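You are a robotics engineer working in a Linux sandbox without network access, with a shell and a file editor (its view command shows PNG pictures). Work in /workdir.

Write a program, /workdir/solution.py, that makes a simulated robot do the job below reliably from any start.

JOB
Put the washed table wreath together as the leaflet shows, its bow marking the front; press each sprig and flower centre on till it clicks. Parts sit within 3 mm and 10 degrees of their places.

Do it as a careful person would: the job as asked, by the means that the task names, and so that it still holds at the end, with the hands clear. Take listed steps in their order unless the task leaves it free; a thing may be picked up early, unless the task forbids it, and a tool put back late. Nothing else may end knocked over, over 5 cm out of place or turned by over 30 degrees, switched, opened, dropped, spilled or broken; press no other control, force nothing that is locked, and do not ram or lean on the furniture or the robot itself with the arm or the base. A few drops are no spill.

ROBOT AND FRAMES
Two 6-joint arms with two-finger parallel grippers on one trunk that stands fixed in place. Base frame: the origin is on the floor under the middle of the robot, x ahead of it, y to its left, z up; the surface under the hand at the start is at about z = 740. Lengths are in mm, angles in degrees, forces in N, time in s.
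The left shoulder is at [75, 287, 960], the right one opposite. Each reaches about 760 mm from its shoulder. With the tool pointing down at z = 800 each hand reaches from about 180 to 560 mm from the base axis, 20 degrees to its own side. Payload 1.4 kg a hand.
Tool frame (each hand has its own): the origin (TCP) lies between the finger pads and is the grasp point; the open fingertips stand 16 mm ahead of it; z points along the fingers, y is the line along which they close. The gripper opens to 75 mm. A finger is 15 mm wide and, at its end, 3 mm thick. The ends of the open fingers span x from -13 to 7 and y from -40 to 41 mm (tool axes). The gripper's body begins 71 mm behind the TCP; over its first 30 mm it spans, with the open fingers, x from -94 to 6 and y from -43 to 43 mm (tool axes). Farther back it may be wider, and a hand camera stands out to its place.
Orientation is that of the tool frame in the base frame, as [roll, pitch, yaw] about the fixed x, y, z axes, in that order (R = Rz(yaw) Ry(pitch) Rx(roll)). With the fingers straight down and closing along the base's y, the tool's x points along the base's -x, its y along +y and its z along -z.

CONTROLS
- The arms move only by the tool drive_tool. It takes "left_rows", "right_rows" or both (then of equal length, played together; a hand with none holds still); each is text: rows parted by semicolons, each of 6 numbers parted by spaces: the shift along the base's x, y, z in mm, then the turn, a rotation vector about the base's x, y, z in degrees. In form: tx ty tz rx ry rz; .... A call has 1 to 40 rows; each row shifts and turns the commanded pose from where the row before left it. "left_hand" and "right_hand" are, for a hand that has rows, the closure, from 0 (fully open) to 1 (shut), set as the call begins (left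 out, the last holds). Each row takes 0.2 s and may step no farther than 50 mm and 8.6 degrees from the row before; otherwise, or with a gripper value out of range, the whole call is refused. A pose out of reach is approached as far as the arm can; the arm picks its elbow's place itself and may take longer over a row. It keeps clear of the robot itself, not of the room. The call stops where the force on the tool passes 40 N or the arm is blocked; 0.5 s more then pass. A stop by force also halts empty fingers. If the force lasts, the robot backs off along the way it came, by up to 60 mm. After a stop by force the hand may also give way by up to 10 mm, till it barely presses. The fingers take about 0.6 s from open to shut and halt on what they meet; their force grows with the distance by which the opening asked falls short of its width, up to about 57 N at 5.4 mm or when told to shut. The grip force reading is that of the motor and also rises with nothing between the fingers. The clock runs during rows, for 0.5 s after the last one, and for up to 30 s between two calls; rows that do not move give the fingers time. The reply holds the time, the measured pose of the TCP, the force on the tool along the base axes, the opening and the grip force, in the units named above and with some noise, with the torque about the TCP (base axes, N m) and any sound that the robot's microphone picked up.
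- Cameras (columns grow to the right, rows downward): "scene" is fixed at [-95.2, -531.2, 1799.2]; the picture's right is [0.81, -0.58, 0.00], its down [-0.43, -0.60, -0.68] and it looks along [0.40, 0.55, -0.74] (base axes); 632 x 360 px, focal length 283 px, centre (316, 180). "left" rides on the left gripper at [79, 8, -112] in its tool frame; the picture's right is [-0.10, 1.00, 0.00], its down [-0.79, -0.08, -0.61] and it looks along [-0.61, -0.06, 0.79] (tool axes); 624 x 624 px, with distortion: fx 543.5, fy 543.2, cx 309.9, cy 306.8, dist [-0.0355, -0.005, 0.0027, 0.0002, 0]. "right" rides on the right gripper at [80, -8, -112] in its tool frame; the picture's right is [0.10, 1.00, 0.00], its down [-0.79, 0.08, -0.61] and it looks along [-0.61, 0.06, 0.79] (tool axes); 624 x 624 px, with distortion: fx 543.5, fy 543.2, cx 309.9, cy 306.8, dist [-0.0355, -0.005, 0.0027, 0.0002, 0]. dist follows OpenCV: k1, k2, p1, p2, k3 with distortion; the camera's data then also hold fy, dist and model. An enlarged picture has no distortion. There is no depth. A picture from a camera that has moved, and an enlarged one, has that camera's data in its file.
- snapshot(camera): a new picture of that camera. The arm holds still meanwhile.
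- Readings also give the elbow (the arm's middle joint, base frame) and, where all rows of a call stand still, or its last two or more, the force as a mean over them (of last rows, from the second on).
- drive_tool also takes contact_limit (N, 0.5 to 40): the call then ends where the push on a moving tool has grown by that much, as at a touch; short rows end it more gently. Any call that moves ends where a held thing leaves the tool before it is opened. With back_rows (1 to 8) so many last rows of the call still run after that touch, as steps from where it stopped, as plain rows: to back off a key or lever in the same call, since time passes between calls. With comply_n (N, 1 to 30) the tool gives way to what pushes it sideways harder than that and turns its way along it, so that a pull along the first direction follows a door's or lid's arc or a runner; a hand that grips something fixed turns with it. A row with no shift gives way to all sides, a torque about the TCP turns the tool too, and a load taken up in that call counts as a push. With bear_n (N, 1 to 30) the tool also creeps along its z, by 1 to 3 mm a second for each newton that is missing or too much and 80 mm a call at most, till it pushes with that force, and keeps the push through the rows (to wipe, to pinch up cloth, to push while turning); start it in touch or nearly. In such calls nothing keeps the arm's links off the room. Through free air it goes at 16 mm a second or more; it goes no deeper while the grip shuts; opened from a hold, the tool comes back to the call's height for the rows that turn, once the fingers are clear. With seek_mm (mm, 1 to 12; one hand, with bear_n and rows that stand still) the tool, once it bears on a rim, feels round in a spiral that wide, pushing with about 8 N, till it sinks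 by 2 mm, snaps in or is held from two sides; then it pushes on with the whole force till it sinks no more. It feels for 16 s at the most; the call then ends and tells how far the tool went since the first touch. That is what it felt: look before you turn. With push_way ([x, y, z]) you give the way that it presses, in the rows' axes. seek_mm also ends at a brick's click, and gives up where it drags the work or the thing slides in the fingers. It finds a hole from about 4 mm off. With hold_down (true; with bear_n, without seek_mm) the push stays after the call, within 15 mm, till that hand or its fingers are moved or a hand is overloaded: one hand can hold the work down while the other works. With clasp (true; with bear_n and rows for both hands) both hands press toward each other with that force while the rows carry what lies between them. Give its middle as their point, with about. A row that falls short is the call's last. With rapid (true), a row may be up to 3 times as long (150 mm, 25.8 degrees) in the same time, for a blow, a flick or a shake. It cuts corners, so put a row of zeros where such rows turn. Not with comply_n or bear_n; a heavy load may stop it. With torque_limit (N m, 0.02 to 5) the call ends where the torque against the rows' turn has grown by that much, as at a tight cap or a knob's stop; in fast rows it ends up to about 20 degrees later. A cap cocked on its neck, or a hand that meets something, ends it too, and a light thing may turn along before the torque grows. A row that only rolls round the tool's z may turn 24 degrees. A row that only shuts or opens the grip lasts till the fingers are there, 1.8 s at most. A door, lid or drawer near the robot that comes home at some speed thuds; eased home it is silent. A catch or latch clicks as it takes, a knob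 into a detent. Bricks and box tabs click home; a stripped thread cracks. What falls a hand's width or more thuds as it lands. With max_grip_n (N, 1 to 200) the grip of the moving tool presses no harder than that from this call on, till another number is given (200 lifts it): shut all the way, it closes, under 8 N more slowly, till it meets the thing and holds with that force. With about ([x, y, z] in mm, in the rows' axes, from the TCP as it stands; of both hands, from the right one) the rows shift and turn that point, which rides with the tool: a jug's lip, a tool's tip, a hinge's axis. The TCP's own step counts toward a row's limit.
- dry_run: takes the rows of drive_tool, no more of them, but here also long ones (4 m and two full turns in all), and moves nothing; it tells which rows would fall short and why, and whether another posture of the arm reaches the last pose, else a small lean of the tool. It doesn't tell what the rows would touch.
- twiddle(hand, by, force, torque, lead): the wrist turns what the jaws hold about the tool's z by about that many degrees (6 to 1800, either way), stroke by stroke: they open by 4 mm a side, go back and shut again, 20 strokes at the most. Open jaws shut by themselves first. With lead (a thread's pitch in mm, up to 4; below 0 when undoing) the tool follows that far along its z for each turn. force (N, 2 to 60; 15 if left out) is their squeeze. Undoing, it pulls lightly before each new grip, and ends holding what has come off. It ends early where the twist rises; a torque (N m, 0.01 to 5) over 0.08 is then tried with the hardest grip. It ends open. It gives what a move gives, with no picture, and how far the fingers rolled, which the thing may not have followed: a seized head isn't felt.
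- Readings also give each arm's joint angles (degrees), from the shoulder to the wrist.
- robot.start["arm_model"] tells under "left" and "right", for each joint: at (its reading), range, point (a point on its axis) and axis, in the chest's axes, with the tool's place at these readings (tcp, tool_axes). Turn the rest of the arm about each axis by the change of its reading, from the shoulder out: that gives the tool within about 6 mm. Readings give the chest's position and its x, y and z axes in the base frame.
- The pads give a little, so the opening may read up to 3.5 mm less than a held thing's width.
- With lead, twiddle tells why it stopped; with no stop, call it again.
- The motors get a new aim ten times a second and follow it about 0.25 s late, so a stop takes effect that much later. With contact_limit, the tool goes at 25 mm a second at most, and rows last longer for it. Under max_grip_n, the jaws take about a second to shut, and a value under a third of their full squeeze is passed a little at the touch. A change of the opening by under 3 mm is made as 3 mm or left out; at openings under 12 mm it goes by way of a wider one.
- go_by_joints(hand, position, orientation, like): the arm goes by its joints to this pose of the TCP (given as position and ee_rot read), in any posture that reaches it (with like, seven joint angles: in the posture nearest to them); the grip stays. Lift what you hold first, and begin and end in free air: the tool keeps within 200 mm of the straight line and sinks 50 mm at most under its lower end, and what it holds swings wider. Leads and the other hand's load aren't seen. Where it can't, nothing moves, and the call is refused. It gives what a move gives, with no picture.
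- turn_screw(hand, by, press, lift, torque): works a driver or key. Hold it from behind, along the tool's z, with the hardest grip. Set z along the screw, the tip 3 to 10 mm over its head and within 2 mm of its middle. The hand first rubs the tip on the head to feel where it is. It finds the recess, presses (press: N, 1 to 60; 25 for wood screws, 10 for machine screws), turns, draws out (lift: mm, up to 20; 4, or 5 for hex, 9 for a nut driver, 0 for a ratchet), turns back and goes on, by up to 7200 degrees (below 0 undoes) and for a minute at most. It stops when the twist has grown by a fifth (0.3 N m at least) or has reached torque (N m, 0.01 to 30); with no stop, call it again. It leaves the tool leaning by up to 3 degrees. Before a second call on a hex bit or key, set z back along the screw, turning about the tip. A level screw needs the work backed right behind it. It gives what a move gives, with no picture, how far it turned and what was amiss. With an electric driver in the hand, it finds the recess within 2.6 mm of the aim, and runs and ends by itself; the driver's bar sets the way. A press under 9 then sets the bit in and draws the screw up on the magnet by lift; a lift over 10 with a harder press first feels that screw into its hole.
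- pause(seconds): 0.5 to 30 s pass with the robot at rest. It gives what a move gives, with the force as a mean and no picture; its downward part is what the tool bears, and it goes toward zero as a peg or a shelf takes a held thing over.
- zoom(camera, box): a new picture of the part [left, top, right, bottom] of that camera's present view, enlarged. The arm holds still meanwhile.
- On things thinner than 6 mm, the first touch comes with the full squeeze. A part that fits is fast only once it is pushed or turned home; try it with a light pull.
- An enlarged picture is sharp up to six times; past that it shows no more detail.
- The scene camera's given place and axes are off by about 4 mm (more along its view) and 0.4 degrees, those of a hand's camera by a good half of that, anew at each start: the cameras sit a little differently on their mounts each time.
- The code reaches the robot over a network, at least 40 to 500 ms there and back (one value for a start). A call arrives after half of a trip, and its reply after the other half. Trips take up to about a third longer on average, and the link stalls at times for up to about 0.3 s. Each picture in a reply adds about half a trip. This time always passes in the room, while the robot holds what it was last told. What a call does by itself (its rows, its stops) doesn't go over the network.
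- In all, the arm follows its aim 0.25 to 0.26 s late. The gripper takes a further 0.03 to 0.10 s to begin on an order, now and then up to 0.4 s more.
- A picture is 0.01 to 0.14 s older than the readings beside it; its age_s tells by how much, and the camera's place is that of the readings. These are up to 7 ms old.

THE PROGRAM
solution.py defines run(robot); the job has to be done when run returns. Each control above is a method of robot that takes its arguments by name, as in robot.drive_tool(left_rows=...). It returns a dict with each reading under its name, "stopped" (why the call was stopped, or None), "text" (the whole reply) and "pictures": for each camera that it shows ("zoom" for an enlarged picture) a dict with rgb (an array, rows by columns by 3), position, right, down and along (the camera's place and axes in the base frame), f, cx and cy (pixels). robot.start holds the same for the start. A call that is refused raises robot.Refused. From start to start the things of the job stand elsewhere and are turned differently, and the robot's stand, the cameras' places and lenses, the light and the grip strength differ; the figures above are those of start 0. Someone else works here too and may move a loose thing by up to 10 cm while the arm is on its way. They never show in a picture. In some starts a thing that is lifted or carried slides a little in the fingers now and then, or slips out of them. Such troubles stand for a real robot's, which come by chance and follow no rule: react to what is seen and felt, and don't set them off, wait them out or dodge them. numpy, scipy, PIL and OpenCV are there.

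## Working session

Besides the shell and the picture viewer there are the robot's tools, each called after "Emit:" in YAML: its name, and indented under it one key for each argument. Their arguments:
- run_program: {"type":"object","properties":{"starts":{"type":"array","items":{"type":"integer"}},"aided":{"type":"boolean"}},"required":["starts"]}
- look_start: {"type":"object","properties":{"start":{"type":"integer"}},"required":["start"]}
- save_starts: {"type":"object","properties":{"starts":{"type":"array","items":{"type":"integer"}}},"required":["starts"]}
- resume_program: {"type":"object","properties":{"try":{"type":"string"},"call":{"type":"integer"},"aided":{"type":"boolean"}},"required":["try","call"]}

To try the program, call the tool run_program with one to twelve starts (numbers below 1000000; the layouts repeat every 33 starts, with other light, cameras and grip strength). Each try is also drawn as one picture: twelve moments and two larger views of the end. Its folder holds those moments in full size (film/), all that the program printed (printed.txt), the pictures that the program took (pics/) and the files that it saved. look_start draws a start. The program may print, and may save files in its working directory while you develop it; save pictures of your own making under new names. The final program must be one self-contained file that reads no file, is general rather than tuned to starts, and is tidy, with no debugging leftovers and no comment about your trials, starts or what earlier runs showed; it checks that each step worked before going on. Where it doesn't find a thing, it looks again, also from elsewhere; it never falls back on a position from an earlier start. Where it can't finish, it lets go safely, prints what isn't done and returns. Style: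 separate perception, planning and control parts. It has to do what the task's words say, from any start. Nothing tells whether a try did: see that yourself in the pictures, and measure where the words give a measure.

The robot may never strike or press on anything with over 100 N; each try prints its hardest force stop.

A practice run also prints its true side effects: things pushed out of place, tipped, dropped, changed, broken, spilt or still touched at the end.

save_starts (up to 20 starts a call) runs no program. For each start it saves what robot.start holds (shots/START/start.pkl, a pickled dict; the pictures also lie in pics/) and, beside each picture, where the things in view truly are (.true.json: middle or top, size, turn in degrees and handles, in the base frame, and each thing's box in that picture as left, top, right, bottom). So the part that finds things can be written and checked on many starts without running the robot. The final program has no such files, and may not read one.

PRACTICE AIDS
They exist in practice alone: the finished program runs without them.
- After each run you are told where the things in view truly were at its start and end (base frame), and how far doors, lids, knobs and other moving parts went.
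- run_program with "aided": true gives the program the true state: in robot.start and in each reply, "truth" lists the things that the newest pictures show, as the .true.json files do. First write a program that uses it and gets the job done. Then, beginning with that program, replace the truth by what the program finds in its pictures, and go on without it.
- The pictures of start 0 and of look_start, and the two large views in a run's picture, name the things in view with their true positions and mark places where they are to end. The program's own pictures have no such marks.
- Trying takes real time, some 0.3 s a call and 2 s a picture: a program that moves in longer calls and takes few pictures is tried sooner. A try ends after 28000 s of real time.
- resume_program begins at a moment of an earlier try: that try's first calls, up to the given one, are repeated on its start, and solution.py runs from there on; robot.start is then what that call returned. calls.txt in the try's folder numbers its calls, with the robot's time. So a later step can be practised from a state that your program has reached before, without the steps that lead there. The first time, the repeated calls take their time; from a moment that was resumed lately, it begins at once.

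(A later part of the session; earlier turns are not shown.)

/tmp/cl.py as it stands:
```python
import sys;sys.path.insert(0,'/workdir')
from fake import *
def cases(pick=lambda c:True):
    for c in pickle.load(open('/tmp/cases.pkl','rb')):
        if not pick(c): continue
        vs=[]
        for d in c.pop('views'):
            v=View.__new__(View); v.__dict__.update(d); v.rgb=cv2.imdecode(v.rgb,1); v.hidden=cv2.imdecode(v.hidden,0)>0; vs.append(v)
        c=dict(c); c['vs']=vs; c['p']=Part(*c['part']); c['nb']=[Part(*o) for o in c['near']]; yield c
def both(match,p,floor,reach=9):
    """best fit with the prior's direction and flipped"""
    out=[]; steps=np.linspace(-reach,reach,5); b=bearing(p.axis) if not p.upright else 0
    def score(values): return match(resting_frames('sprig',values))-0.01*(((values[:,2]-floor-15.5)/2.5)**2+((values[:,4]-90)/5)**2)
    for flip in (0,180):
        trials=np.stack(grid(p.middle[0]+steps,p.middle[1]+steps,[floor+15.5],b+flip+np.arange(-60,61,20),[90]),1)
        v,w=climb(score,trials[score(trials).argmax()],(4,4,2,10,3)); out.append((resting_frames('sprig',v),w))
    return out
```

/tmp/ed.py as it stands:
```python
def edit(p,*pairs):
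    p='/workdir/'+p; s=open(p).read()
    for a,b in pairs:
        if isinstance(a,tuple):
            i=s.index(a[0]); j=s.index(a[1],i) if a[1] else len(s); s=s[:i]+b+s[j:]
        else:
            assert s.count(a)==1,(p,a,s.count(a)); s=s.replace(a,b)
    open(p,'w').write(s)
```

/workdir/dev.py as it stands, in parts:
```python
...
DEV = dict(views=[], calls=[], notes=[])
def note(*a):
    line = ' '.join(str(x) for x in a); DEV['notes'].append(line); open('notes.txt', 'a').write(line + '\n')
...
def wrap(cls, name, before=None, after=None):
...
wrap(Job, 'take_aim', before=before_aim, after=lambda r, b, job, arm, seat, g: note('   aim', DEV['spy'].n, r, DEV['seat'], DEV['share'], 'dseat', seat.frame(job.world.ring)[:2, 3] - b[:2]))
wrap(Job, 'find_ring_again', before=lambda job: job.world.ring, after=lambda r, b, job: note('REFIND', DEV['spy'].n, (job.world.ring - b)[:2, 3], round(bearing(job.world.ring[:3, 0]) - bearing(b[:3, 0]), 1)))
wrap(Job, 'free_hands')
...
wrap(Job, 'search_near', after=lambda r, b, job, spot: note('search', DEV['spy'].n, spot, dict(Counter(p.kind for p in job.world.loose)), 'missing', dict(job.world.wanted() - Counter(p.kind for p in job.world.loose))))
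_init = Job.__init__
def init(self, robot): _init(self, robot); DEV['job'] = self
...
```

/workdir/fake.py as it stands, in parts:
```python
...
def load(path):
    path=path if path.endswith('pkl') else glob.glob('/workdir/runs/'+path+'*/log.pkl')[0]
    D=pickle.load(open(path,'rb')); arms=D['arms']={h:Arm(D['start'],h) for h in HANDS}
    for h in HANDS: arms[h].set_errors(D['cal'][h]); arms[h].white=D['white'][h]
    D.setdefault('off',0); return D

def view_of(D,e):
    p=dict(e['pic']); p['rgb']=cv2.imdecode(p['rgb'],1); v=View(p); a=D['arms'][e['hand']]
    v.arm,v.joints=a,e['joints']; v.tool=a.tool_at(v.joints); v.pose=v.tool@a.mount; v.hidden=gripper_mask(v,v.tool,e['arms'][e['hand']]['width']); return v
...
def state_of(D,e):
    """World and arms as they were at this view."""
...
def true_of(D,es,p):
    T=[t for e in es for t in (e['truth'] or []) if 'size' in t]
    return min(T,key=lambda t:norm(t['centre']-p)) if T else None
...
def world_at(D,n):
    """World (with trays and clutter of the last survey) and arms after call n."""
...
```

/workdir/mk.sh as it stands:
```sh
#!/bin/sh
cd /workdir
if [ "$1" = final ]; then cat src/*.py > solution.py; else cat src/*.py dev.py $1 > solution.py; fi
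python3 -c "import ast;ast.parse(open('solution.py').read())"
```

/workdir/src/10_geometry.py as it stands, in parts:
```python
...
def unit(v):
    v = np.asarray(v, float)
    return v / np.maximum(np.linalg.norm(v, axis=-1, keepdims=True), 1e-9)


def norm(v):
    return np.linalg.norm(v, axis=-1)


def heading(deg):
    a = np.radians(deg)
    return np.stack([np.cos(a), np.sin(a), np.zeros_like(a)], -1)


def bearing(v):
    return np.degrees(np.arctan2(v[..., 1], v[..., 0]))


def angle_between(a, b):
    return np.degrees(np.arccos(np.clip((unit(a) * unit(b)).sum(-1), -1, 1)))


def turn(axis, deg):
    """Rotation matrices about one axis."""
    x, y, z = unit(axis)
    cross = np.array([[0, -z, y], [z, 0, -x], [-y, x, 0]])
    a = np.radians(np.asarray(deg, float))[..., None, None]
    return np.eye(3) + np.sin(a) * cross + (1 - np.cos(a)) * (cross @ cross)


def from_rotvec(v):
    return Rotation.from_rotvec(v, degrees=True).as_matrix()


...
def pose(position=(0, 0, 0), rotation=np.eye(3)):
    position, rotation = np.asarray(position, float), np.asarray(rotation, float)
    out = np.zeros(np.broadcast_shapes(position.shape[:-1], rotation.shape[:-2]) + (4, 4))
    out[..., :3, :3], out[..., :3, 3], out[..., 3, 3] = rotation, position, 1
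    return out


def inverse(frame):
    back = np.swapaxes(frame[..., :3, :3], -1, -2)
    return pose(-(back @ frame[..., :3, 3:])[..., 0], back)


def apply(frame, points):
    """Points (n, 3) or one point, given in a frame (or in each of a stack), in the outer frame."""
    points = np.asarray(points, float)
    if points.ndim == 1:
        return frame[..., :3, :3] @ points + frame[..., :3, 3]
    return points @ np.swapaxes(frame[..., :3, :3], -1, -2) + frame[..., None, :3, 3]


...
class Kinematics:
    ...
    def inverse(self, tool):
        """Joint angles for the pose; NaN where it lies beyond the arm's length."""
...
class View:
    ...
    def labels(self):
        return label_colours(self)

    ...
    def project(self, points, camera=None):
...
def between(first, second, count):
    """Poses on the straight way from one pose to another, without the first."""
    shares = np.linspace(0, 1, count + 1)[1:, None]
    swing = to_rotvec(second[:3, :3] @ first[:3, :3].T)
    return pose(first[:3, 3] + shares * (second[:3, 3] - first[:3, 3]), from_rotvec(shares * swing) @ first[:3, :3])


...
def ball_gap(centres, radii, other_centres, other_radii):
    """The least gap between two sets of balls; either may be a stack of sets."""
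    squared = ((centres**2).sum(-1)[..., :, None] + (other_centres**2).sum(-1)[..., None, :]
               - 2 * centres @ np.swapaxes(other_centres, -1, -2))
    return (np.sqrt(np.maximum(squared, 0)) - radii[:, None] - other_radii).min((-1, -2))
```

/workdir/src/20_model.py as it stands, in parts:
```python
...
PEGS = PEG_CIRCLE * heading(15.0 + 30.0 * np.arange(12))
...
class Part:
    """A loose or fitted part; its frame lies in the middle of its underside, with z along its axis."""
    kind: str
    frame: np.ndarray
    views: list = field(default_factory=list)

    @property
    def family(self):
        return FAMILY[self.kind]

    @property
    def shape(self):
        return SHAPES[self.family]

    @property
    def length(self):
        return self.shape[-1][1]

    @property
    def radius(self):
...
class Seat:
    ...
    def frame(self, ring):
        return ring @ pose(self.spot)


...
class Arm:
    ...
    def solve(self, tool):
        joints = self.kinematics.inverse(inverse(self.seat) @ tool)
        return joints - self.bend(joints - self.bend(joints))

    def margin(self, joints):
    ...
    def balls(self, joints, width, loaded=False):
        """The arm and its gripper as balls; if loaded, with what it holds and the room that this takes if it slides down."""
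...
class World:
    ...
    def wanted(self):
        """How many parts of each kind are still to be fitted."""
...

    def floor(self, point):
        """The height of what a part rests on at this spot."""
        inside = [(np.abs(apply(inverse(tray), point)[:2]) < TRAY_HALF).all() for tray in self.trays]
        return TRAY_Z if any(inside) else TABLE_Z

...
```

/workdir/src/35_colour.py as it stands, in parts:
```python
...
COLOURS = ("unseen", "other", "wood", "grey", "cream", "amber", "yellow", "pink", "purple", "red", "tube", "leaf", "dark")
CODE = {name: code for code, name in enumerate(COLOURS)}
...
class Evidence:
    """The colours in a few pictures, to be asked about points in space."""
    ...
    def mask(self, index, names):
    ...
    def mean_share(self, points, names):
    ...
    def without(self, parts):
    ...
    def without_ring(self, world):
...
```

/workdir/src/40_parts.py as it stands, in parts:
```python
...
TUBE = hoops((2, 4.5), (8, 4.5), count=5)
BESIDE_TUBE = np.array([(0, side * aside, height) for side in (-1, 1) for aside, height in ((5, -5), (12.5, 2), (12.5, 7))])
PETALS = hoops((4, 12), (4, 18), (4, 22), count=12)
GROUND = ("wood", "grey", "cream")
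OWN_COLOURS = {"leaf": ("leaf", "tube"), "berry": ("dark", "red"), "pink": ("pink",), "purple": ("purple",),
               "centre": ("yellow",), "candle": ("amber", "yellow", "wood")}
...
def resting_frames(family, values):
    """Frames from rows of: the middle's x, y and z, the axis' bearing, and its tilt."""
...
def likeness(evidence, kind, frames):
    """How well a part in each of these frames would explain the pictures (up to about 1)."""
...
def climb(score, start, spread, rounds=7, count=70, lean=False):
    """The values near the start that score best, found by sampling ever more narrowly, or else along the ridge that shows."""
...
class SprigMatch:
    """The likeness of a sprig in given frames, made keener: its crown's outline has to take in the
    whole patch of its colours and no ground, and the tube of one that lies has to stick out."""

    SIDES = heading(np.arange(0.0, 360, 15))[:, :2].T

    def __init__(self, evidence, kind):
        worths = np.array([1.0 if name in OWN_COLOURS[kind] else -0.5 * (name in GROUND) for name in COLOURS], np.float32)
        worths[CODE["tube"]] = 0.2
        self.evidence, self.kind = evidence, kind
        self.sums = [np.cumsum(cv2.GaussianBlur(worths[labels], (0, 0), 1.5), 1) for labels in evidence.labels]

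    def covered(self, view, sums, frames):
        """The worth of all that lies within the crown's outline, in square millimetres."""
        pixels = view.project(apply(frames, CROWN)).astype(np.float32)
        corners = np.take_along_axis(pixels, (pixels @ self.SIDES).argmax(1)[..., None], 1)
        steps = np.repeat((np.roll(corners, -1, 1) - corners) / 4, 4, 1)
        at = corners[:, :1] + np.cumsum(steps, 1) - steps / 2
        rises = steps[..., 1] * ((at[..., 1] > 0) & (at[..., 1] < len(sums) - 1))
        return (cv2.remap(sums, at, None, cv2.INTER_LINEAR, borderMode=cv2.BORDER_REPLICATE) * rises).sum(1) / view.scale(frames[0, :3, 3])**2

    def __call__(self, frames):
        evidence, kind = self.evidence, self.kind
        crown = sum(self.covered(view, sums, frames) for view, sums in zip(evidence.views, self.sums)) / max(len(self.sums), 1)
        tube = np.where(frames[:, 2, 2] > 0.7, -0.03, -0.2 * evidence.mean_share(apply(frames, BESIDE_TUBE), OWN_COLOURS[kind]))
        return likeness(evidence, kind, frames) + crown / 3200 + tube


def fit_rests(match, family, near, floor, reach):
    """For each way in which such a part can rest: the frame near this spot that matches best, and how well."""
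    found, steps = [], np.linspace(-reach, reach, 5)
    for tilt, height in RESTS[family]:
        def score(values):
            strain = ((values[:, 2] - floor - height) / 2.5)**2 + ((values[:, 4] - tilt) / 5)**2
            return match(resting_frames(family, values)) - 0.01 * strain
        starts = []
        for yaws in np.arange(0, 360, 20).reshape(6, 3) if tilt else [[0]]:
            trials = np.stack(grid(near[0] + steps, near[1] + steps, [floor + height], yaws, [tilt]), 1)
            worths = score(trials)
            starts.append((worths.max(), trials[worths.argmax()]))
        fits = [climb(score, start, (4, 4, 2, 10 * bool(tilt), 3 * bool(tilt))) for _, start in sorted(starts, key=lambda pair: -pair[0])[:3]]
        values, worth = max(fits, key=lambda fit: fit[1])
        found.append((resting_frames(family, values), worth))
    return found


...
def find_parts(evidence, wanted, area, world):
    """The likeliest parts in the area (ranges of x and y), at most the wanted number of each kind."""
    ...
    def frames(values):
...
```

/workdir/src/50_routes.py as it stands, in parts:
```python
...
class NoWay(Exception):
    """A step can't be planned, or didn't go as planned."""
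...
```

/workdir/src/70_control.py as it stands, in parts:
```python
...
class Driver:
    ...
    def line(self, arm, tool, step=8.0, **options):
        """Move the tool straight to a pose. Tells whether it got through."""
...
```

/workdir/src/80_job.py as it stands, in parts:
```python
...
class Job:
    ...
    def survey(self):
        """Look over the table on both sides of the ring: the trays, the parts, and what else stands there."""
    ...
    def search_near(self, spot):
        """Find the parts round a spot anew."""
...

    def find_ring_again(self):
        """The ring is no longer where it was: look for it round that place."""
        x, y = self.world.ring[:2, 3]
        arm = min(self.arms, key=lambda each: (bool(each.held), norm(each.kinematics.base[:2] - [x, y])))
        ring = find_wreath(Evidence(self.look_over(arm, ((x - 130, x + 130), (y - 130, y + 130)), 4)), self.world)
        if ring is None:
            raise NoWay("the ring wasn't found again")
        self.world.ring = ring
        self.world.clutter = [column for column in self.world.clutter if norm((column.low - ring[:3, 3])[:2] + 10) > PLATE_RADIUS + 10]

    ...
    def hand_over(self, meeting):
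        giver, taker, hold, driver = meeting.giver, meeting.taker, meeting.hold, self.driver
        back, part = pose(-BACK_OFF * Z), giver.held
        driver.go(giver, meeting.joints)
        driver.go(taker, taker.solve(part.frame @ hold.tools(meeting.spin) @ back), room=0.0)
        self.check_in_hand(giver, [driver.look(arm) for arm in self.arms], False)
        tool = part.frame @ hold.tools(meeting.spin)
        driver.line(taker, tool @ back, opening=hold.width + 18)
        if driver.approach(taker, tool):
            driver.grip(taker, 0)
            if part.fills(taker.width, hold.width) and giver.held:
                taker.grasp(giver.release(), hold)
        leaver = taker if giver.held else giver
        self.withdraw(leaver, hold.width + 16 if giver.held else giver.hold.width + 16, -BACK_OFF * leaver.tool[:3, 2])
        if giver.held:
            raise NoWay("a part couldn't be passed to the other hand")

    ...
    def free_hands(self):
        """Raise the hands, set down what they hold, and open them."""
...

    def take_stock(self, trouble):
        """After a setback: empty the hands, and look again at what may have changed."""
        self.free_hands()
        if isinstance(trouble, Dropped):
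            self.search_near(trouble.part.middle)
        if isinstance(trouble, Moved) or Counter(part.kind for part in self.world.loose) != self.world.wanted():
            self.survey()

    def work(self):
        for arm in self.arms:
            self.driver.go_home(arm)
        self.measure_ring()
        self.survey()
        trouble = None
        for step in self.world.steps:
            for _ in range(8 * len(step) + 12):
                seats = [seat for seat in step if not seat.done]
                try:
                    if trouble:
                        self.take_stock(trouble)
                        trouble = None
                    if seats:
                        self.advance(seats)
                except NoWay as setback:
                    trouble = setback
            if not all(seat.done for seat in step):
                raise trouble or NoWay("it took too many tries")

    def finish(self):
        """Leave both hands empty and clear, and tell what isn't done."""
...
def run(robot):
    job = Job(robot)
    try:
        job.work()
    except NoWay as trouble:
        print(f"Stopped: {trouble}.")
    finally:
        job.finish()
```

View /tmp/m1.png

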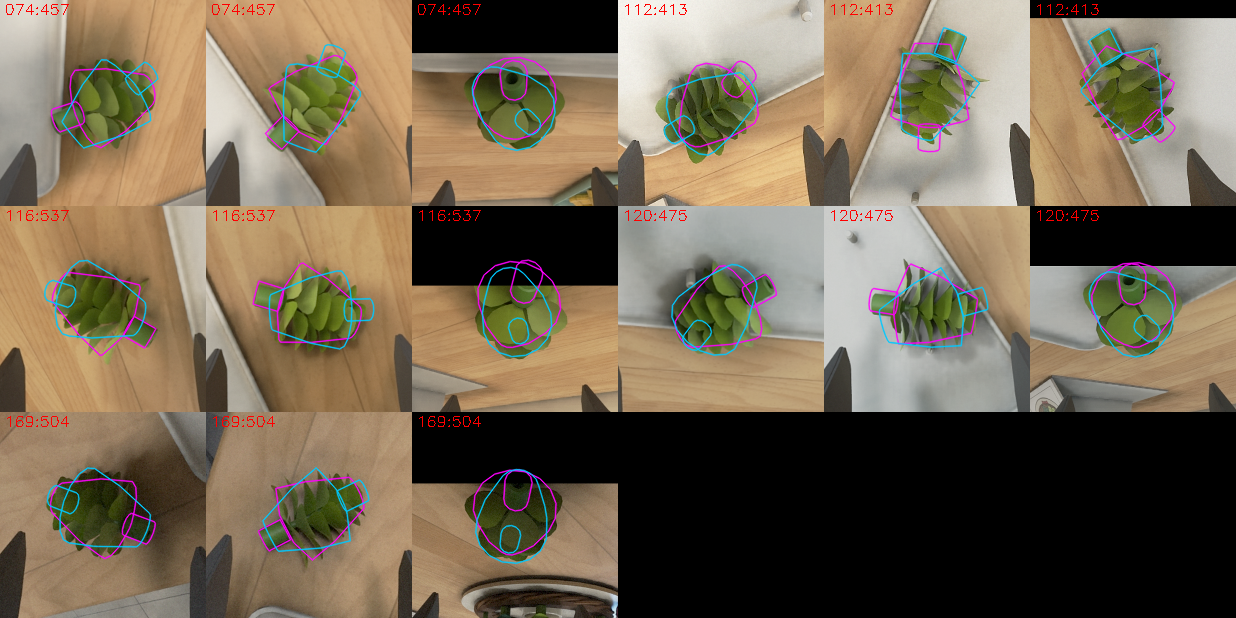

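```bash
cd /workdir && cat > /tmp/m2.py <<'E'
class M2(SprigMatch):
    W=0.5; NECK=np.array([(s*a,h) for a,h in((3,3.5),(3,9),(10.5,2),(10.5,7),(3,-5)) for s in(-1,1)],float)
    def neck(self,frames):
        ev=self.evidence; total=weights=0
        for index,view in enumerate(ev.views):
            across=np.cross(frames[:,:3,2],unit(frames[:,:3,3]-view.eye))
            px=view.project(frames[:,None,:3,3]+self.NECK[:,:1]*unit(across)[:,None]+self.NECK[:,1:]*frames[:,None,:3,2]).astype(np.float32)
            green,own,seen=(cv2.remap(ev.mask(index,n),px,None,cv2.INTER_LINEAR) for n in(("leaf","tube"),OWN_COLOURS[self.kind],COLOURS[1:]))
            w=norm(across)**6*seen.mean(1)
            total=total+w*(green[:,:4].mean(1)*(1-own[:,4:].mean(1)))**self.P; weights=weights+w
        return total/(weights+0.1)
    def __call__(self, frames):
        evidence, kind = self.evidence, self.kind
        crown = sum(self.covered(view, sums, frames) for view, sums in zip(evidence.views, self.sums)) / max(len(self.sums), 1)
        return likeness(evidence, kind, frames) + crown / 3200 + np.where(frames[:, 2, 2] > 0.7, self.UP, self.W*self.neck(frames))
    UP=0.3; P=3
class N(M2): P=5
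E
cat > /tmp/b.py <<'E'
exec(open('/tmp/cl.py').read()); exec(open('/tmp/m2.py').read())
R={}
for c in cases(lambda c:c['ly']):
    p=c['p']
    if c['name']=='112:413': p.frame=resting_frames('sprig',np.r_[p.middle,bearing(p.axis)+180,90])
    for blind in (0,1):
        if blind:
            for v in c['vs']: v.labels[v.labels==CODE['tube']]=CODE['leaf']
        for nv in (2,3):
          ev=Evidence(c['vs'][-nv:]).without(c['nb'])
          for M in (M2,N):
            m=M(ev,p.kind); f=both(m,p,c['floor']); d=apply(f[0][0],30.5*Z)-c['true']
            R.setdefault((p.kind,blind,nv,M.__name__[0]),[]).append((f[0][1]-f[1][1],c['name'],d,[m.neck(x[0][None])[0] for x in f]))
for k,v in sorted(R.items()):
    print(k,np.percentile([x[0] for x in v],[0,5,10,50])*100,[x[1] for x in sorted(v,key=lambda x:x[0])[:3]],np.std([x[2] for x in v],0),np.percentile([x[3][0] for x in v],[0,10,50])*100,np.percentile([x[3][1] for x in v],[50,90,100])*100)
E
time python3 /tmp/b.py
```

```text
('berry', 0, 2, 'M') [39.8 51.4 54.7 73.2] ['068:238', '122:179', '072:284'] [2.7 2.  0.8] [ 0.  61.8 83.1] [ 0.   0.  31.7]
('berry', 0, 2, 'N') [35.1 46.  53.1 72.9] ['122:179', '068:238', '114:268'] [2.6 1.9 0.8] [ 0.  60.8 80.5] [ 0.   0.  15.8]
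('berry', 0, 3, 'M') [31.6 49.4 56.  69.8] ['122:179', '068:238', '122:230'] [2.4 1.6 0.8] [ 3.7 54.1 79.9] [ 0.   0.  25.5]
('berry', 0, 3, 'N') [26.2 46.5 51.6 68.9] ['122:179', '068:238', '122:230'] [2.4 1.6 0.8] [ 0.5 51.  76.3] [ 0.   0.  10.2]
('berry', 1, 2, 'M') [17.  30.3 32.5 52.8] ['122:179', '122:230', '072:139'] [2.8 2.  0.8] [ 0.  61.7 83.9] [ 0.   0.  31.7]
('berry', 1, 2, 'N') [11.2 28.7 31.4 52.2] ['122:179', '122:230', '072:139'] [2.6 1.8 0.8] [ 0.  61.  82.5] [ 0.   0.  15.8]
('berry', 1, 3, 'M') [10.2 29.7 33.5 50.4] ['122:179', '122:230', '114:203'] [2.6 1.7 0.7] [ 3.  54.7 80.7] [ 0.   0.  25.5]
('berry', 1, 3, 'N') [ 4.5 26.  30.8 48.1] ['122:179', '122:230', '114:203'] [2.6 1.7 0.7] [ 0.1 51.5 78. ] [ 0.   0.  10.5]
('leaf', 0, 2, 'M') [ 9.8 28.3 29.4 46.7] ['169:504', '114:454', '076:407'] [2.4 1.5 0.7] [68.  75.8 87.1] [59.1 79.1 87.2]
('leaf', 0, 2, 'N') [11.2 34.4 36.6 52.1] ['169:504', '071:468', '169:419'] [2.4 1.6 0.7] [62.9 70.4 86.9] [44.1 72.6 84.5]
('leaf', 0, 3, 'M') [14.9 32.1 36.1 47.1] ['169:504', '071:468', '112:413'] [2.5 1.4 0.7] [70.5 74.9 89. ] [58.4 76.3 81.5]
('leaf', 0, 3, 'N') [15.8 39.2 43.1 52.8] ['169:504', '071:468', '077:469'] [2.4 1.5 0.7] [60.3 68.4 87.8] [43.8 66.9 73.6]
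('leaf', 1, 2, 'M') [-14.1  -2.1   1.4  23.7] ['169:504', '169:419', '114:454'] [2.5 1.5 0.8] [67.7 76.5 87.7] [58.8 79.  87.7]
('leaf', 1, 2, 'N') [-12.4   3.5  10.1  28. ] ['169:504', '169:419', '114:454'] [2.5 1.5 0.8] [62.6 70.  86.9] [44.5 70.6 85.2]
('leaf', 1, 3, 'M') [-0.7  9.4 10.8 23.7] ['169:419', '169:504', '120:475'] [2.5 1.4 0.7] [70.8 76.6 89.6] [58.2 76.2 81.5]
('leaf', 1, 3, 'N') [ 1.8 13.6 17.5 28.7] ['169:504', '169:419', '069:302'] [2.5 1.5 0.7] [61.3 70.3 88.2] [44.1 66.  74.5]
real	1m13.398s
user	1m13.447s
sys	0m0.144s
```

```bash
cd /workdir && cat > /tmp/b.py <<'E'
exec(open('/tmp/cl.py').read()); exec(open('/tmp/m2.py').read())
def mk(name,pts,P=4,W=0.5): return type(name,(M2,),dict(P=P,W=W,NECK=np.array([(s*a,h) for a,h in pts for s in(-1,1)],float)))
Ms=[mk('a',((3.5,2.5),(3.5,9),(10,6),(10,11),(3,-4))),mk('b',((4,2.5),(4,9),(9.5,8),(9.5,11.5),(4,-3))),mk('c',((4,2.5),(4,9),(9.5,8),(9.5,11.5),(4,-3)),3,0.7),mk('d',((3.5,3),(3.5,9),(10,9),(10,12.5),(3,-4)),4,0.7)]
R={}
for c in cases(lambda c:c['ly']):
    p=c['p']
    if c['name']=='112:413': p.frame=resting_frames('sprig',np.r_[p.middle,bearing(p.axis)+180,90])
    for v in c['vs']: v.labels[v.labels==CODE['tube']]=CODE['leaf']
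    for nv in (2,3):
          ev=Evidence(c['vs'][-nv:]).without(c['nb'])
          for M in Ms:
            m=M(ev,p.kind); f=both(m,p,c['floor']); d=apply(f[0][0],30.5*Z)-c['true']
            R.setdefault((p.kind,nv,M.__name__[0]),[]).append((f[0][1]-f[1][1],c['name'],d,[m.neck(x[0][None])[0] for x in f]))
for k,v in sorted(R.items()):
    print(k,np.percentile([x[0] for x in v],[0,5,10,50])*100,[x[1] for x in sorted(v,key=lambda x:x[0])[:3]],np.std([x[2] for x in v],0),np.percentile([x[3][0] for x in v],[0,10,50])*100,np.percentile([x[3][1] for x in v],[50,90,100])*100)
E
time python3 /tmp/b.py
```

```text
('berry', 2, 'a') [10.1 26.4 29.3 47.2] ['122:179', '072:139', '122:230'] [2.6 1.9 0.8] [ 0.  47.6 75.5] [ 0.   0.  17.5]
('berry', 2, 'b') [ 9.6 20.8 24.8 42.7] ['122:179', '072:139', '120:251'] [2.6 1.7 0.8] [ 0.  39.4 71.5] [ 0.  0. 13.]
('berry', 2, 'c') [24.  35.5 39.7 55.9] ['122:179', '072:139', '068:238'] [2.5 1.7 0.8] [ 0.  47.1 74.7] [ 0.   0.  21.2]
('berry', 2, 'd') [18.7 36.3 38.4 57.2] ['122:179', '072:139', '068:238'] [2.7 1.9 0.8] [ 0.  46.1 75.4] [ 0.   0.  18.7]
('berry', 3, 'a') [ 4.8 21.9 29.2 43.9] ['122:179', '120:180', '114:203'] [2.6 1.6 0.7] [ 0.2 42.8 65.9] [0.  0.  9.4]
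('berry', 3, 'b') [ 3.8 19.3 23.6 39.4] ['122:179', '121:146', '120:180'] [2.3 1.6 0.7] [ 0.1 33.9 59.9] [0.  0.  4.8]
('berry', 3, 'c') [14.9 34.5 38.7 54.9] ['122:179', '068:238', '120:180'] [2.4 1.5 0.8] [ 0.4 38.7 64.1] [ 0.   0.  16.6]
('berry', 3, 'd') [ 8.4 32.4 38.2 55.8] ['122:179', '068:238', '069:232'] [2.4 1.6 0.8] [ 0.1 37.4 64.6] [ 0.   0.  14.1]
('leaf', 2, 'a') [14.  17.6 18.3 42.8] ['076:407', '068:385', '169:419'] [2.5 1.4 0.6] [37.2 59.4 78.1] [ 7.9 27.  38.8]
('leaf', 2, 'b') [10.4 14.6 17.3 39.6] ['068:385', '169:419', '067:377'] [2.5 1.4 0.6] [ 2.2 45.3 73.1] [ 0.6 16.6 24. ]
('leaf', 2, 'c') [21.1 23.7 27.8 48.3] ['076:407', '068:385', '169:419'] [2.5 1.4 0.7] [39.4 54.  75.5] [17.4 25.4 34.2]
('leaf', 2, 'd') [22.8 29.9 32.1 53.4] ['068:385', '076:407', '169:419'] [2.6 1.5 0.6] [32.6 56.9 77. ] [ 8.2 19.2 31. ]
('leaf', 3, 'a') [22.8 25.  27.8 39.4] ['074:457', '120:475', '119:483'] [2.5 1.5 0.6] [38.5 54.6 79.9] [ 1.7 22.1 39.3]
('leaf', 3, 'b') [18.7 22.8 23.9 35.9] ['074:457', '120:475', '120:427'] [2.5 1.4 0.7] [27.6 47.6 74.2] [ 0.3 13.9 34.3]
('leaf', 3, 'c') [29.7 34.5 36.5 47. ] ['077:469', '074:457', '120:427'] [2.5 1.4 0.7] [36.9 53.2 77. ] [13.1 24.6 40.2]
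('leaf', 3, 'd') [32.5 36.1 40.1 50.2] ['074:457', '122:421', '115:470'] [2.7 1.5 0.6] [28.7 53.6 78.8] [ 1.2 17.5 34.2]
real	1m10.485s
user	1m10.327s
sys	0m0.340s
```

```bash
cd /workdir && cat > /tmp/e3.py <<'E'
exec(open('/tmp/ed.py').read())
edit('src/40_parts.py',
('''BESIDE_TUBE = np.array([(0, side * aside, height) for side in (-1, 1) for aside, height in ((5, -5), (12.5, 2), (12.5, 7))])
''',''),
('''    SIDES = heading(np.arange(0.0, 360, 15))[:, :2].T
''','''    SIDES = heading(np.arange(0.0, 360, 15))[:, :2].T
    NECK = np.array([(side * aside, height) for aside, height in ((3.5, 3), (3.5, 9), (10, 9), (10, 12.5), (3, -4)) for side in (-1, 1)])
    UP = 0.3
'''),
(('    def __call__(self, frames):','def fit_rests('),'''    def neck(self, frames):
        """How much the lower end looks like a bare tube, in the pictures that show it from the side:
        the first four points of the neck are green, and the others are clear of the sprig."""
        total, weights, axes = 0.0, 0.1, frames[:, None, :3, 2]
        for index, view in enumerate(self.evidence.views):
            across = np.cross(axes, unit(frames[:, None, :3, 3] - view.eye))
            pixels = view.project(frames[:, None, :3, 3] + self.NECK[:, :1] * unit(across) + self.NECK[:, 1:] * axes).astype(np.float32)
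            green, own, seen = (cv2.remap(self.evidence.mask(index, names), pixels, None, cv2.INTER_LINEAR)
                                for names in (OWN_COLOURS["leaf"], OWN_COLOURS[self.kind], COLOURS[1:]))
            weight = norm(across[:, 0])**6 * seen.mean(1)
            total, weights = total + weight * (green[:, :4].mean(1) * (1 - own[:, 4:].mean(1)))**4, weights + weight
        return total / weights

    def __call__(self, frames):
        crown = sum(self.covered(view, sums, frames) for view, sums in zip(self.evidence.views, self.sums)) / max(len(self.sums), 1)
        return likeness(self.evidence, self.kind, frames) + crown / 3200 + np.where(frames[:, 2, 2] > 0.7, self.UP, 0.7 * self.neck(frames))


'''),
('''        fits = [climb(score, start, (4, 4, 2, 10 * bool(tilt), 3 * bool(tilt))) for _, start in sorted(starts, key=lambda pair: -pair[0])[:3]]
        values, worth = max(fits, key=lambda fit: fit[1])
        found.append((resting_frames(family, values), worth))
''','''        for _, start in sorted(starts, key=lambda pair: -pair[0])[:4]:
            values, worth = climb(score, start, (4, 4, 2, 10 * bool(tilt), 3 * bool(tilt)))
            found.append((resting_frames(family, values), worth))
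'''),
('''    """For each way in which such a part can rest: the frame near this spot that matches best, and how well."""''','''    """For the ways in which such a part can rest: frames near this spot that match best, and how well."""'''))
E
python3 /tmp/e3.py; cat > /tmp/b.py <<'E'
exec(open('/tmp/cl.py').read())
R={}
for c in cases():
    p=c['p']
    if c['name']=='112:413': p.frame=resting_frames('sprig',np.r_[p.middle,bearing(p.axis)+180,90])
    for blind in (0,1):
        if blind:
            for v in c['vs']: v.labels[v.labels==CODE['tube']]=CODE['leaf']
        m,rc=(SprigMatch(Evidence(v).without(c['nb']),p.kind) for v in (c['vs'][1:],c['vs'][:1]))
        fits=fit_rests(m,'sprig',p.middle,c['floor'],9.0); S=[(w+0.7*rc(f[None])[0],f) for f,w in fits]
        up=S[0][0]; ly,f=max(S[1:],key=lambda s:s[0]); wrong=max([s for s,g in S[1:] if angle_between(g[:3,2],p.axis)>45],default=0)
        R.setdefault((p.kind,c['ly'],blind),[]).append(((ly-up)*(1 if c['ly'] else -1),c['name'],ly-wrong,apply(f if c['ly'] else S[0][1],30.5*Z)-c['true']))
for k,v in sorted(R.items()):
    print(k,len(v),np.percentile([x[0] for x in v],[0,5,10,50])*100,[x[1] for x in sorted(v,key=lambda x:x[0])[:3]],np.percentile([x[2] for x in v],[0,5,50])*100,np.std([x[3] for x in v],0))
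E
time python3 /tmp/b.py
```

```text
('berry', False, 0) 23 [ 79.6  86.2  86.7 103.5] ['116:97', '169:109', '069:97'] [0. 0. 0.] [2.1 1.6 0.7]
('berry', False, 1) 23 [ 86.1  86.7  87.1 103.4] ['169:109', '069:97', '169:162'] [0. 0. 0.] [2.1 1.6 0.6]
('berry', True, 0) 91 [ 1.2 17.8 35.9 68.8] ['169:255', '072:284', '122:179'] [ 47.2  70.5 114.7] [2.6 2.1 0.8]
('berry', True, 1) 91 [-25.    0.8   7.   36. ] ['122:179', '114:268', '169:255'] [13.8 40.8 78. ] [2.7 1.8 0.9]
('leaf', False, 0) 27 [49.3 57.1 63.5 73.3] ['122:289', '040:329', '067:278'] [0. 0. 0.] [2.3 1.6 0.5]
('leaf', False, 1) 27 [68.9 70.6 71.2 78.2] ['122:289', '077:292', '119:356'] [0. 0. 0.] [2.2 1.5 0.6]
('leaf', True, 0) 64 [11.7 27.  38.6 68.3] ['072:450', '122:421', '112:413'] [ 36.4  75.7 112.3] [2.7 1.6 0.7]
('leaf', True, 1) 64 [-22.8   4.2  14.7  34.1] ['072:450', '122:421', '114:407'] [ 1.9 41.2 75.7] [2.6 1.7 0.7]
real	0m52.314s
user	0m52.096s
sys	0m0.408s
```

```bash
cd /workdir && sed -i 's/    UP = 0.3$/    UP = 0.15/' src/40_parts.py && cat > /tmp/sv.py <<'E'
import sys;sys.path.insert(0,'/workdir')
from fake import *
for f in sorted(glob.glob('/workdir/runs/'+sys.argv[1]+'*/log.pkl')):
    D=load(f); name=f.split('/')[-2]; V=D['views']; k=[i for i,e in enumerate(V) if e['who']=='close_look'][0]
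    sv=[e for e in V[:k] if e['who']=='survey']; W=world_at(D,V[k]['n']-1); old=[Part(*p) for p in V[k]['loose']]; W.loose=[]; x,y,_=W.middle
    t=time.time(); new=find_parts(Evidence([view_of(D,e) for e in sv]).without_ring(W),W.wanted(),((x-200,x+400),(y-580,y+580)),W); out=[]; E=[]
    for p in new:
        if p.family!='sprig': continue
        T=true_of(D,sv,p.middle-D['off']); o=min(old,key=lambda q:norm(q.middle-p.middle)); d=p.middle-D['off']-T['centre']; E.append(norm(d[:2]))
        if p.upright!=(T['tilt']<45) or o.upright!=(T['tilt']<45) or angle_between(p.axis,o.axis)>25 or norm(d[:2])>9: out.append((p.kind,'true',T['tilt'],'new',p.upright,'old',o.upright,round(angle_between(p.axis,o.axis)),d))
    print(name,len(new),round(time.time()-t),round(np.mean(E),1),*out,flush=True)
E
(python3 /tmp/sv.py 020 > /tmp/s20.txt & python3 /tmp/sv.py 021 > /tmp/s21.txt; wait); cat /tmp/s20.txt /tmp/s21.txt | cut -c1-260
```

```text
020_start40 17 12 2.5
020_start66 17 12 2.1
020_start67 17 12 3.0 ('leaf', 'true', 90, 'new', np.True_, 'old', np.True_, 0, array([-11.1,   4.1,  13.4]))
020_start68 17 11 1.8
020_start69 17 12 3.9 ('leaf', 'true', 90, 'new', np.True_, 'old', np.False_, 94, array([-3.9, -5.6, 13.1]))
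020_start70 17 13 8.5 ('leaf', 'true', 90, 'new', np.False_, 'old', np.False_, 1, array([-43.9, -38.5,   0.6]))
020_start71 17 12 1.5
020_start72 17 11 3.0
020_start74 17 13 1.5
020_start75 17 13 1.7
020_start76 17 13 2.5
020_start77 17 13 2.2
021_start12 17 12 0.9
021_start13 17 12 2.4
021_start14 17 11 2.2
021_start15 17 12 1.7
021_start16 17 12 2.6
021_start17 17 11 4.0
021_start18 17 11 4.0
021_start19 17 12 3.8
021_start20 17 12 1.6
021_start21 17 13 1.2
021_start22 17 12 1.7
021_start69 17 12 3.6
```

```bash
cd /workdir && cat > /tmp/track.py <<'E'
import sys,pickle,glob,numpy as np
np.set_printoptions(precision=0,suppress=True,linewidth=200)
for f in sorted(glob.glob(f'/workdir/runs/{sys.argv[1]}*/log.pkl')):
    D=pickle.load(open(f,'rb')); last=None; out=[]
    for e in D['views']:
        for t in e['truth'] or []:
            if t['name']=='wreath ring':
                c=np.array(t['centre'][:2])
                if last is not None and np.abs(c-last[0]).max()>5: out.append(f"{last[1]}-{e['n']} {e['who']} fit{sum(map(sum,e['filled']))} {c-last[0]}")
                last=(c,e['n'])
    mv=[l.split()[1] for l in D['notes'] if ' Moved ' in l]
    if out or mv: print(f.split('/')[3],out[:4],'moved parts at',mv[:4])
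E
python3 /tmp/track.py '0[12][0189]' | cut -c1-220
```

```text
Traceback (most recent call last):
  File "/tmp/track.py", line 5, in <module>
    for e in D['views']:
             ~^^^^^^^^^
TypeError: tuple indices must be integers or slices, not str
```

```bash
cd /workdir && for r in 018 019 020 021; do python3 /tmp/track.py $r 2>&1 | cut -c1-220; done; ls runs | cut -c1-3 | uniq -c | tail -8 | tr '\n' ' '
```

```text
018_start33 ['418-435 take_aim fit7 [-6. 14.]', '675-694 take_aim fit7 [-1. 15.]'] moved parts at ['454', '713']
018_start36 ['214-229 take_aim fit4 [ -1. -10.]', '233-236 find_ring_again fit4 [-197.  259.]'] moved parts at []
018_start40 ['72-80 take_aim fit0 [-6. 10.]'] moved parts at []
019_start35 [] moved parts at ['334']
019_start36 ['80-82 take_aim fit0 [53.  1.]'] moved parts at []
019_start41 ['80-82 take_aim fit0 [ 6. 88.]'] moved parts at []
020_start66 [] moved parts at ['571']
020_start68 [] moved parts at ['495', '629']
020_start69 [] moved parts at ['250']
021_start12 ['578-594 search_near fit8 [-20. -40.]', '628-652 close_look fit8 [ 87. 187.]', '669-690 survey fit8 [-232.  256.]', '764-766 close_look fit8 [  6. -22.]'] moved parts at []
021_start14 ['62-64 close_look fit0 [-25. -45.]', '595-597 close_look fit13 [  86. -123.]'] moved parts at ['603']
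021_start16 ['4-7 sight_ring fit0 [ 79. -36.]'] moved parts at []
021_start19 [] moved parts at ['445']
021_start20 [] moved parts at ['676']
021_start69 ['80-82 take_aim fit0 [15. 53.]'] moved parts at []
      1 014       1 015       4 016       1 017       8 018       8 019      12 020      12 021 
```

```bash
cd /workdir && cat > /tmp/b.py <<'E'
import sys;sys.path.insert(0,'/workdir')
from fake import *
out=[]
for f in sorted(glob.glob('/workdir/runs/'+sys.argv[1]+'*/log.pkl')):
    D=load(f); name=f.split('/')[-2]; H=[e for e in D['views'] if e['who']=='hand_over']
    for es in zip(H[::2],H[1::2]):
        W,a=state_of(D,es[1]); vs=[view_of(D,e) for e in es]
        ev=Evidence(vs); m=SprigMatch(ev,a.held.kind); r=[]
        mid=pose(30.5*Z)
        for flip in (0,180):
            base=a.held.frame@mid@pose(rotation=turn(X,flip))
            def score(v):
                fr=base@pose(v[:,:3],from_rotvec(np.c_[v[:,3:],0*v[:,0]]))@inverse(mid)
                return m.neck(fr)*0.7+likeness(ev,m.kind,fr)-np.where(fr[:,2,2]>0.7,0.08-0.35*ev.mean_share(apply(fr,TUBE),("tube",)),0)+sum(m.covered(v_,s,fr) for v_,s in zip(vs,m.sums))/6400
            r.append(climb(score,np.zeros(5),(4,4,6,5,5))[1])
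        out.append((round(r[0]-r[1],2),name[9:],es[0]['n'],a.held.kind,round(r[0],2)))
out.sort(); print(len(out),out[:10],np.median([o[0] for o in out]))
E
(python3 /tmp/b.py 020 > /tmp/s20.txt & python3 /tmp/b.py 021 > /tmp/s21.txt; wait); cat /tmp/s20.txt /tmp/s21.txt
```

```text
76 [(-0.07, '70', 428, 'leaf', 0.98), (-0.04, '66', 434, 'leaf', 1.12), (-0.02, '76', 420, 'leaf', 0.81), (0.0, '40', 419, 'leaf', 1.11), (0.01, '76', 518, 'leaf', 1.1), (0.02, '68', 398, 'leaf', 0.96), (0.03, '67', 390, 'leaf', 1.06), (0.03, '77', 403, 'leaf', 1.07), (0.04, '74', 420, 'leaf', 1.11), (0.05, '67', 332, 'leaf', 1.08)] 0.29
78 [(-0.3, '19', 495, 'leaf', 0.97), (-0.12, '17', 378, 'leaf', 1.02), (-0.03, '69', 517, 'leaf', 1.0), (-0.02, '14', 216, 'berry', 1.15), (-0.02, '14', 467, 'leaf', 1.16), (-0.02, '69', 442, 'leaf', 1.06), (0.02, '12', 370, 'leaf', 1.08), (0.03, '20', 487, 'leaf', 1.09), (0.04, '19', 283, 'berry', 1.08), (0.05, '17', 177, 'berry', 1.08)] 0.28500000000000003
```

```bash
cd /workdir && cat > /tmp/e4.py <<'E'
exec(open('/tmp/ed.py').read())
edit('src/80_job.py',
('''    def find_ring_again(self):
        """The ring is no longer where it was: look for it round that place."""''','''    def find_ring_again(self, tolerance=0.0):
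        """Look for the ring round its last place, which is kept if no peg seems farther from it than the tolerance."""'''),
('''        self.world.ring = ring
        self.world.clutter''','''        if norm(apply(ring - self.world.ring, PEGS)).max() > tolerance:
            self.world.ring = ring
        self.world.clutter'''),
('''        driver.line(taker, tool @ back, opening=hold.width + 18)
''','''        way = taker.solve(between(tool @ back, tool, 6))
        if taker.margin(way).min() < 0 or ball_gap(*taker.balls(way, hold.width + 18), *giver.balls(giver.joints, giver.width)).min() < -2:
            raise NoWay("a part has slid too far to be passed to the other hand")
        driver.line(taker, tool @ back, opening=hold.width + 18)
'''),
(('    def take_stock(','    def work('),'''    def take_stock(self, trouble):
        """After a setback: empty the hands, and look again at what may have changed."""
        self.free_hands()
        if isinstance(trouble, Moved) or not self.world.complete:
            with suppress(NoWay):
                self.find_ring_again(8.0)
        if isinstance(trouble, Dropped):
            self.search_near(trouble.part.middle)
        if isinstance(trouble, Moved) or not self.world.complete:
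            self.survey()

'''),
('''    except NoWay as trouble:
        print(f"Stopped: {trouble}.")
    finally:
        job.finish()''','''    except Exception as trouble:
        print(f"Stopped: {trouble}.")
    job.finish()'''))
edit('src/20_model.py',
('''    def floor(self, point):''','''    @property
    def complete(self):
        """Whether all the parts that are still wanted have been found."""
        return Counter(part.kind for part in self.loose) == self.wanted()

    def floor(self, point):'''))
edit('dev.py',
("wrap(Job, 'find_ring_again', before=lambda job: job.world.ring, after=lambda r, b, job: note(","wrap(Job, 'find_ring_again', before=lambda job, *a: job.world.ring, after=lambda r, b, job, *a: note("),
("_init = Job.__init__","""_work = Job.work
def work(self):
    try: _work(self)
    except NoWay: raise
    except Exception: note(traceback.format_exc()[-900:]); print('EXC', traceback.format_exc()[-200:]); raise
Job.work = work
wrap(Passage, 'winding_route', after=lambda r, b, p: note('      ! winding', DEV['spy'].n, p.arm.hand, r and len(r), p.tightest.min(0)))
_init = Job.__init__"""))
E
python3 /tmp/e4.py && sh mk.sh && python3 -c "import solution" && cat /tmp/t12.py | head -30
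```

```text
exec(open('/workdir/fake.py').read())
def hs(h): return f"h{h.height:.0f}p{h.pitch}a{h.point[1]:.0f}" + (f"L{h.lean}" if h.lean else "")
for s in map(int,sys.argv[1:]):
    W,arms=world_of(s)
    if s==33: print([a.tool_at(a.home+30*np.array([-1.0,0,0,0,0,0])*a.kinematics.signs*np.sign(-a.kinematics.base[1]))[:3,3] for a in arms])
    out=[]
    for st in W.steps:
        for _ in range(9):
            seats=[x for x in st if not x.filled]
            if not seats: break
            t0=time.time()
            try: e=plan_errand([p for p in W.loose if any(x.kind==p.kind for x in seats)],seats,arms,W,[])
            except NoWay as x: out.append(str(x)); break
            dt=time.time()-t0; J=e.pick.arm.solve(e.part.frame@e.pick.hold.tools(e.pick.spin))
            if not e.seat or e.pick.cost>6 or dt>6 or J[2]<38: out.append(f"\n   {e.part.kind}{e.part.middle} {e.pick.arm.hand[0]} {hs(e.pick.hold)} c{e.pick.cost:.0f} elb{J[2]:.0f} m{len(e.meetings)} {'' if e.seat else e.spot[:3,3]} t{dt:.0f}")
            if e.seat: e.seat.filled=True; W.loose.remove(e.part)
            else: e.part.frame=e.spot
    print(s,*out)
```

```bash
cd /workdir && sh mk.sh && wc -l src/*.py solution.py && timeout 500 python3 /tmp/t12.py 36 43 2>&1 | tail -20
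```

```text
    17 src/00_head.py
   283 src/10_geometry.py
   340 src/20_model.py
   195 src/30_ring.py
    94 src/35_colour.py
   252 src/40_parts.py
   156 src/45_aim.py
   219 src/50_routes.py
   323 src/55_holds.py
   184 src/70_control.py
   399 src/80_job.py
  2567 solution.py
  5029 total
36 
   leaf[631.5 430.  759.6] l h36p120a13L30 c6 elb72 m0 [497.4 -22.6 755.5] t10 
   purple[ 534.8 -208.3  757.8] r h2p10a16 c2 elb70 m0 [368.9  -1.  740. ] t1 
   centre[ 444.6 -239.6  751.2] l h6p45a16 c7 elb40 m0  t0 
   centre[ 582.2 -304.6  747.7] r h4p10a16 c1 elb49 m0 [ 392.8 -103.4  744. ] t1
43 
   berry[703.4 429.1 756.4] l h36p-43a8L-30 c6 elb41 m0 [397.8   0.4 755.5] t2 
   purple[ 536.4 -233.8  758.6] r h2p10a16 c2 elb69 m0 [367.3   0.4 740. ] t2 
   centre[ 502.6 -333.9  747.9] r h4p0a16 c0 elb67 m0 [ 400.1 -121.6  744. ] t2
```

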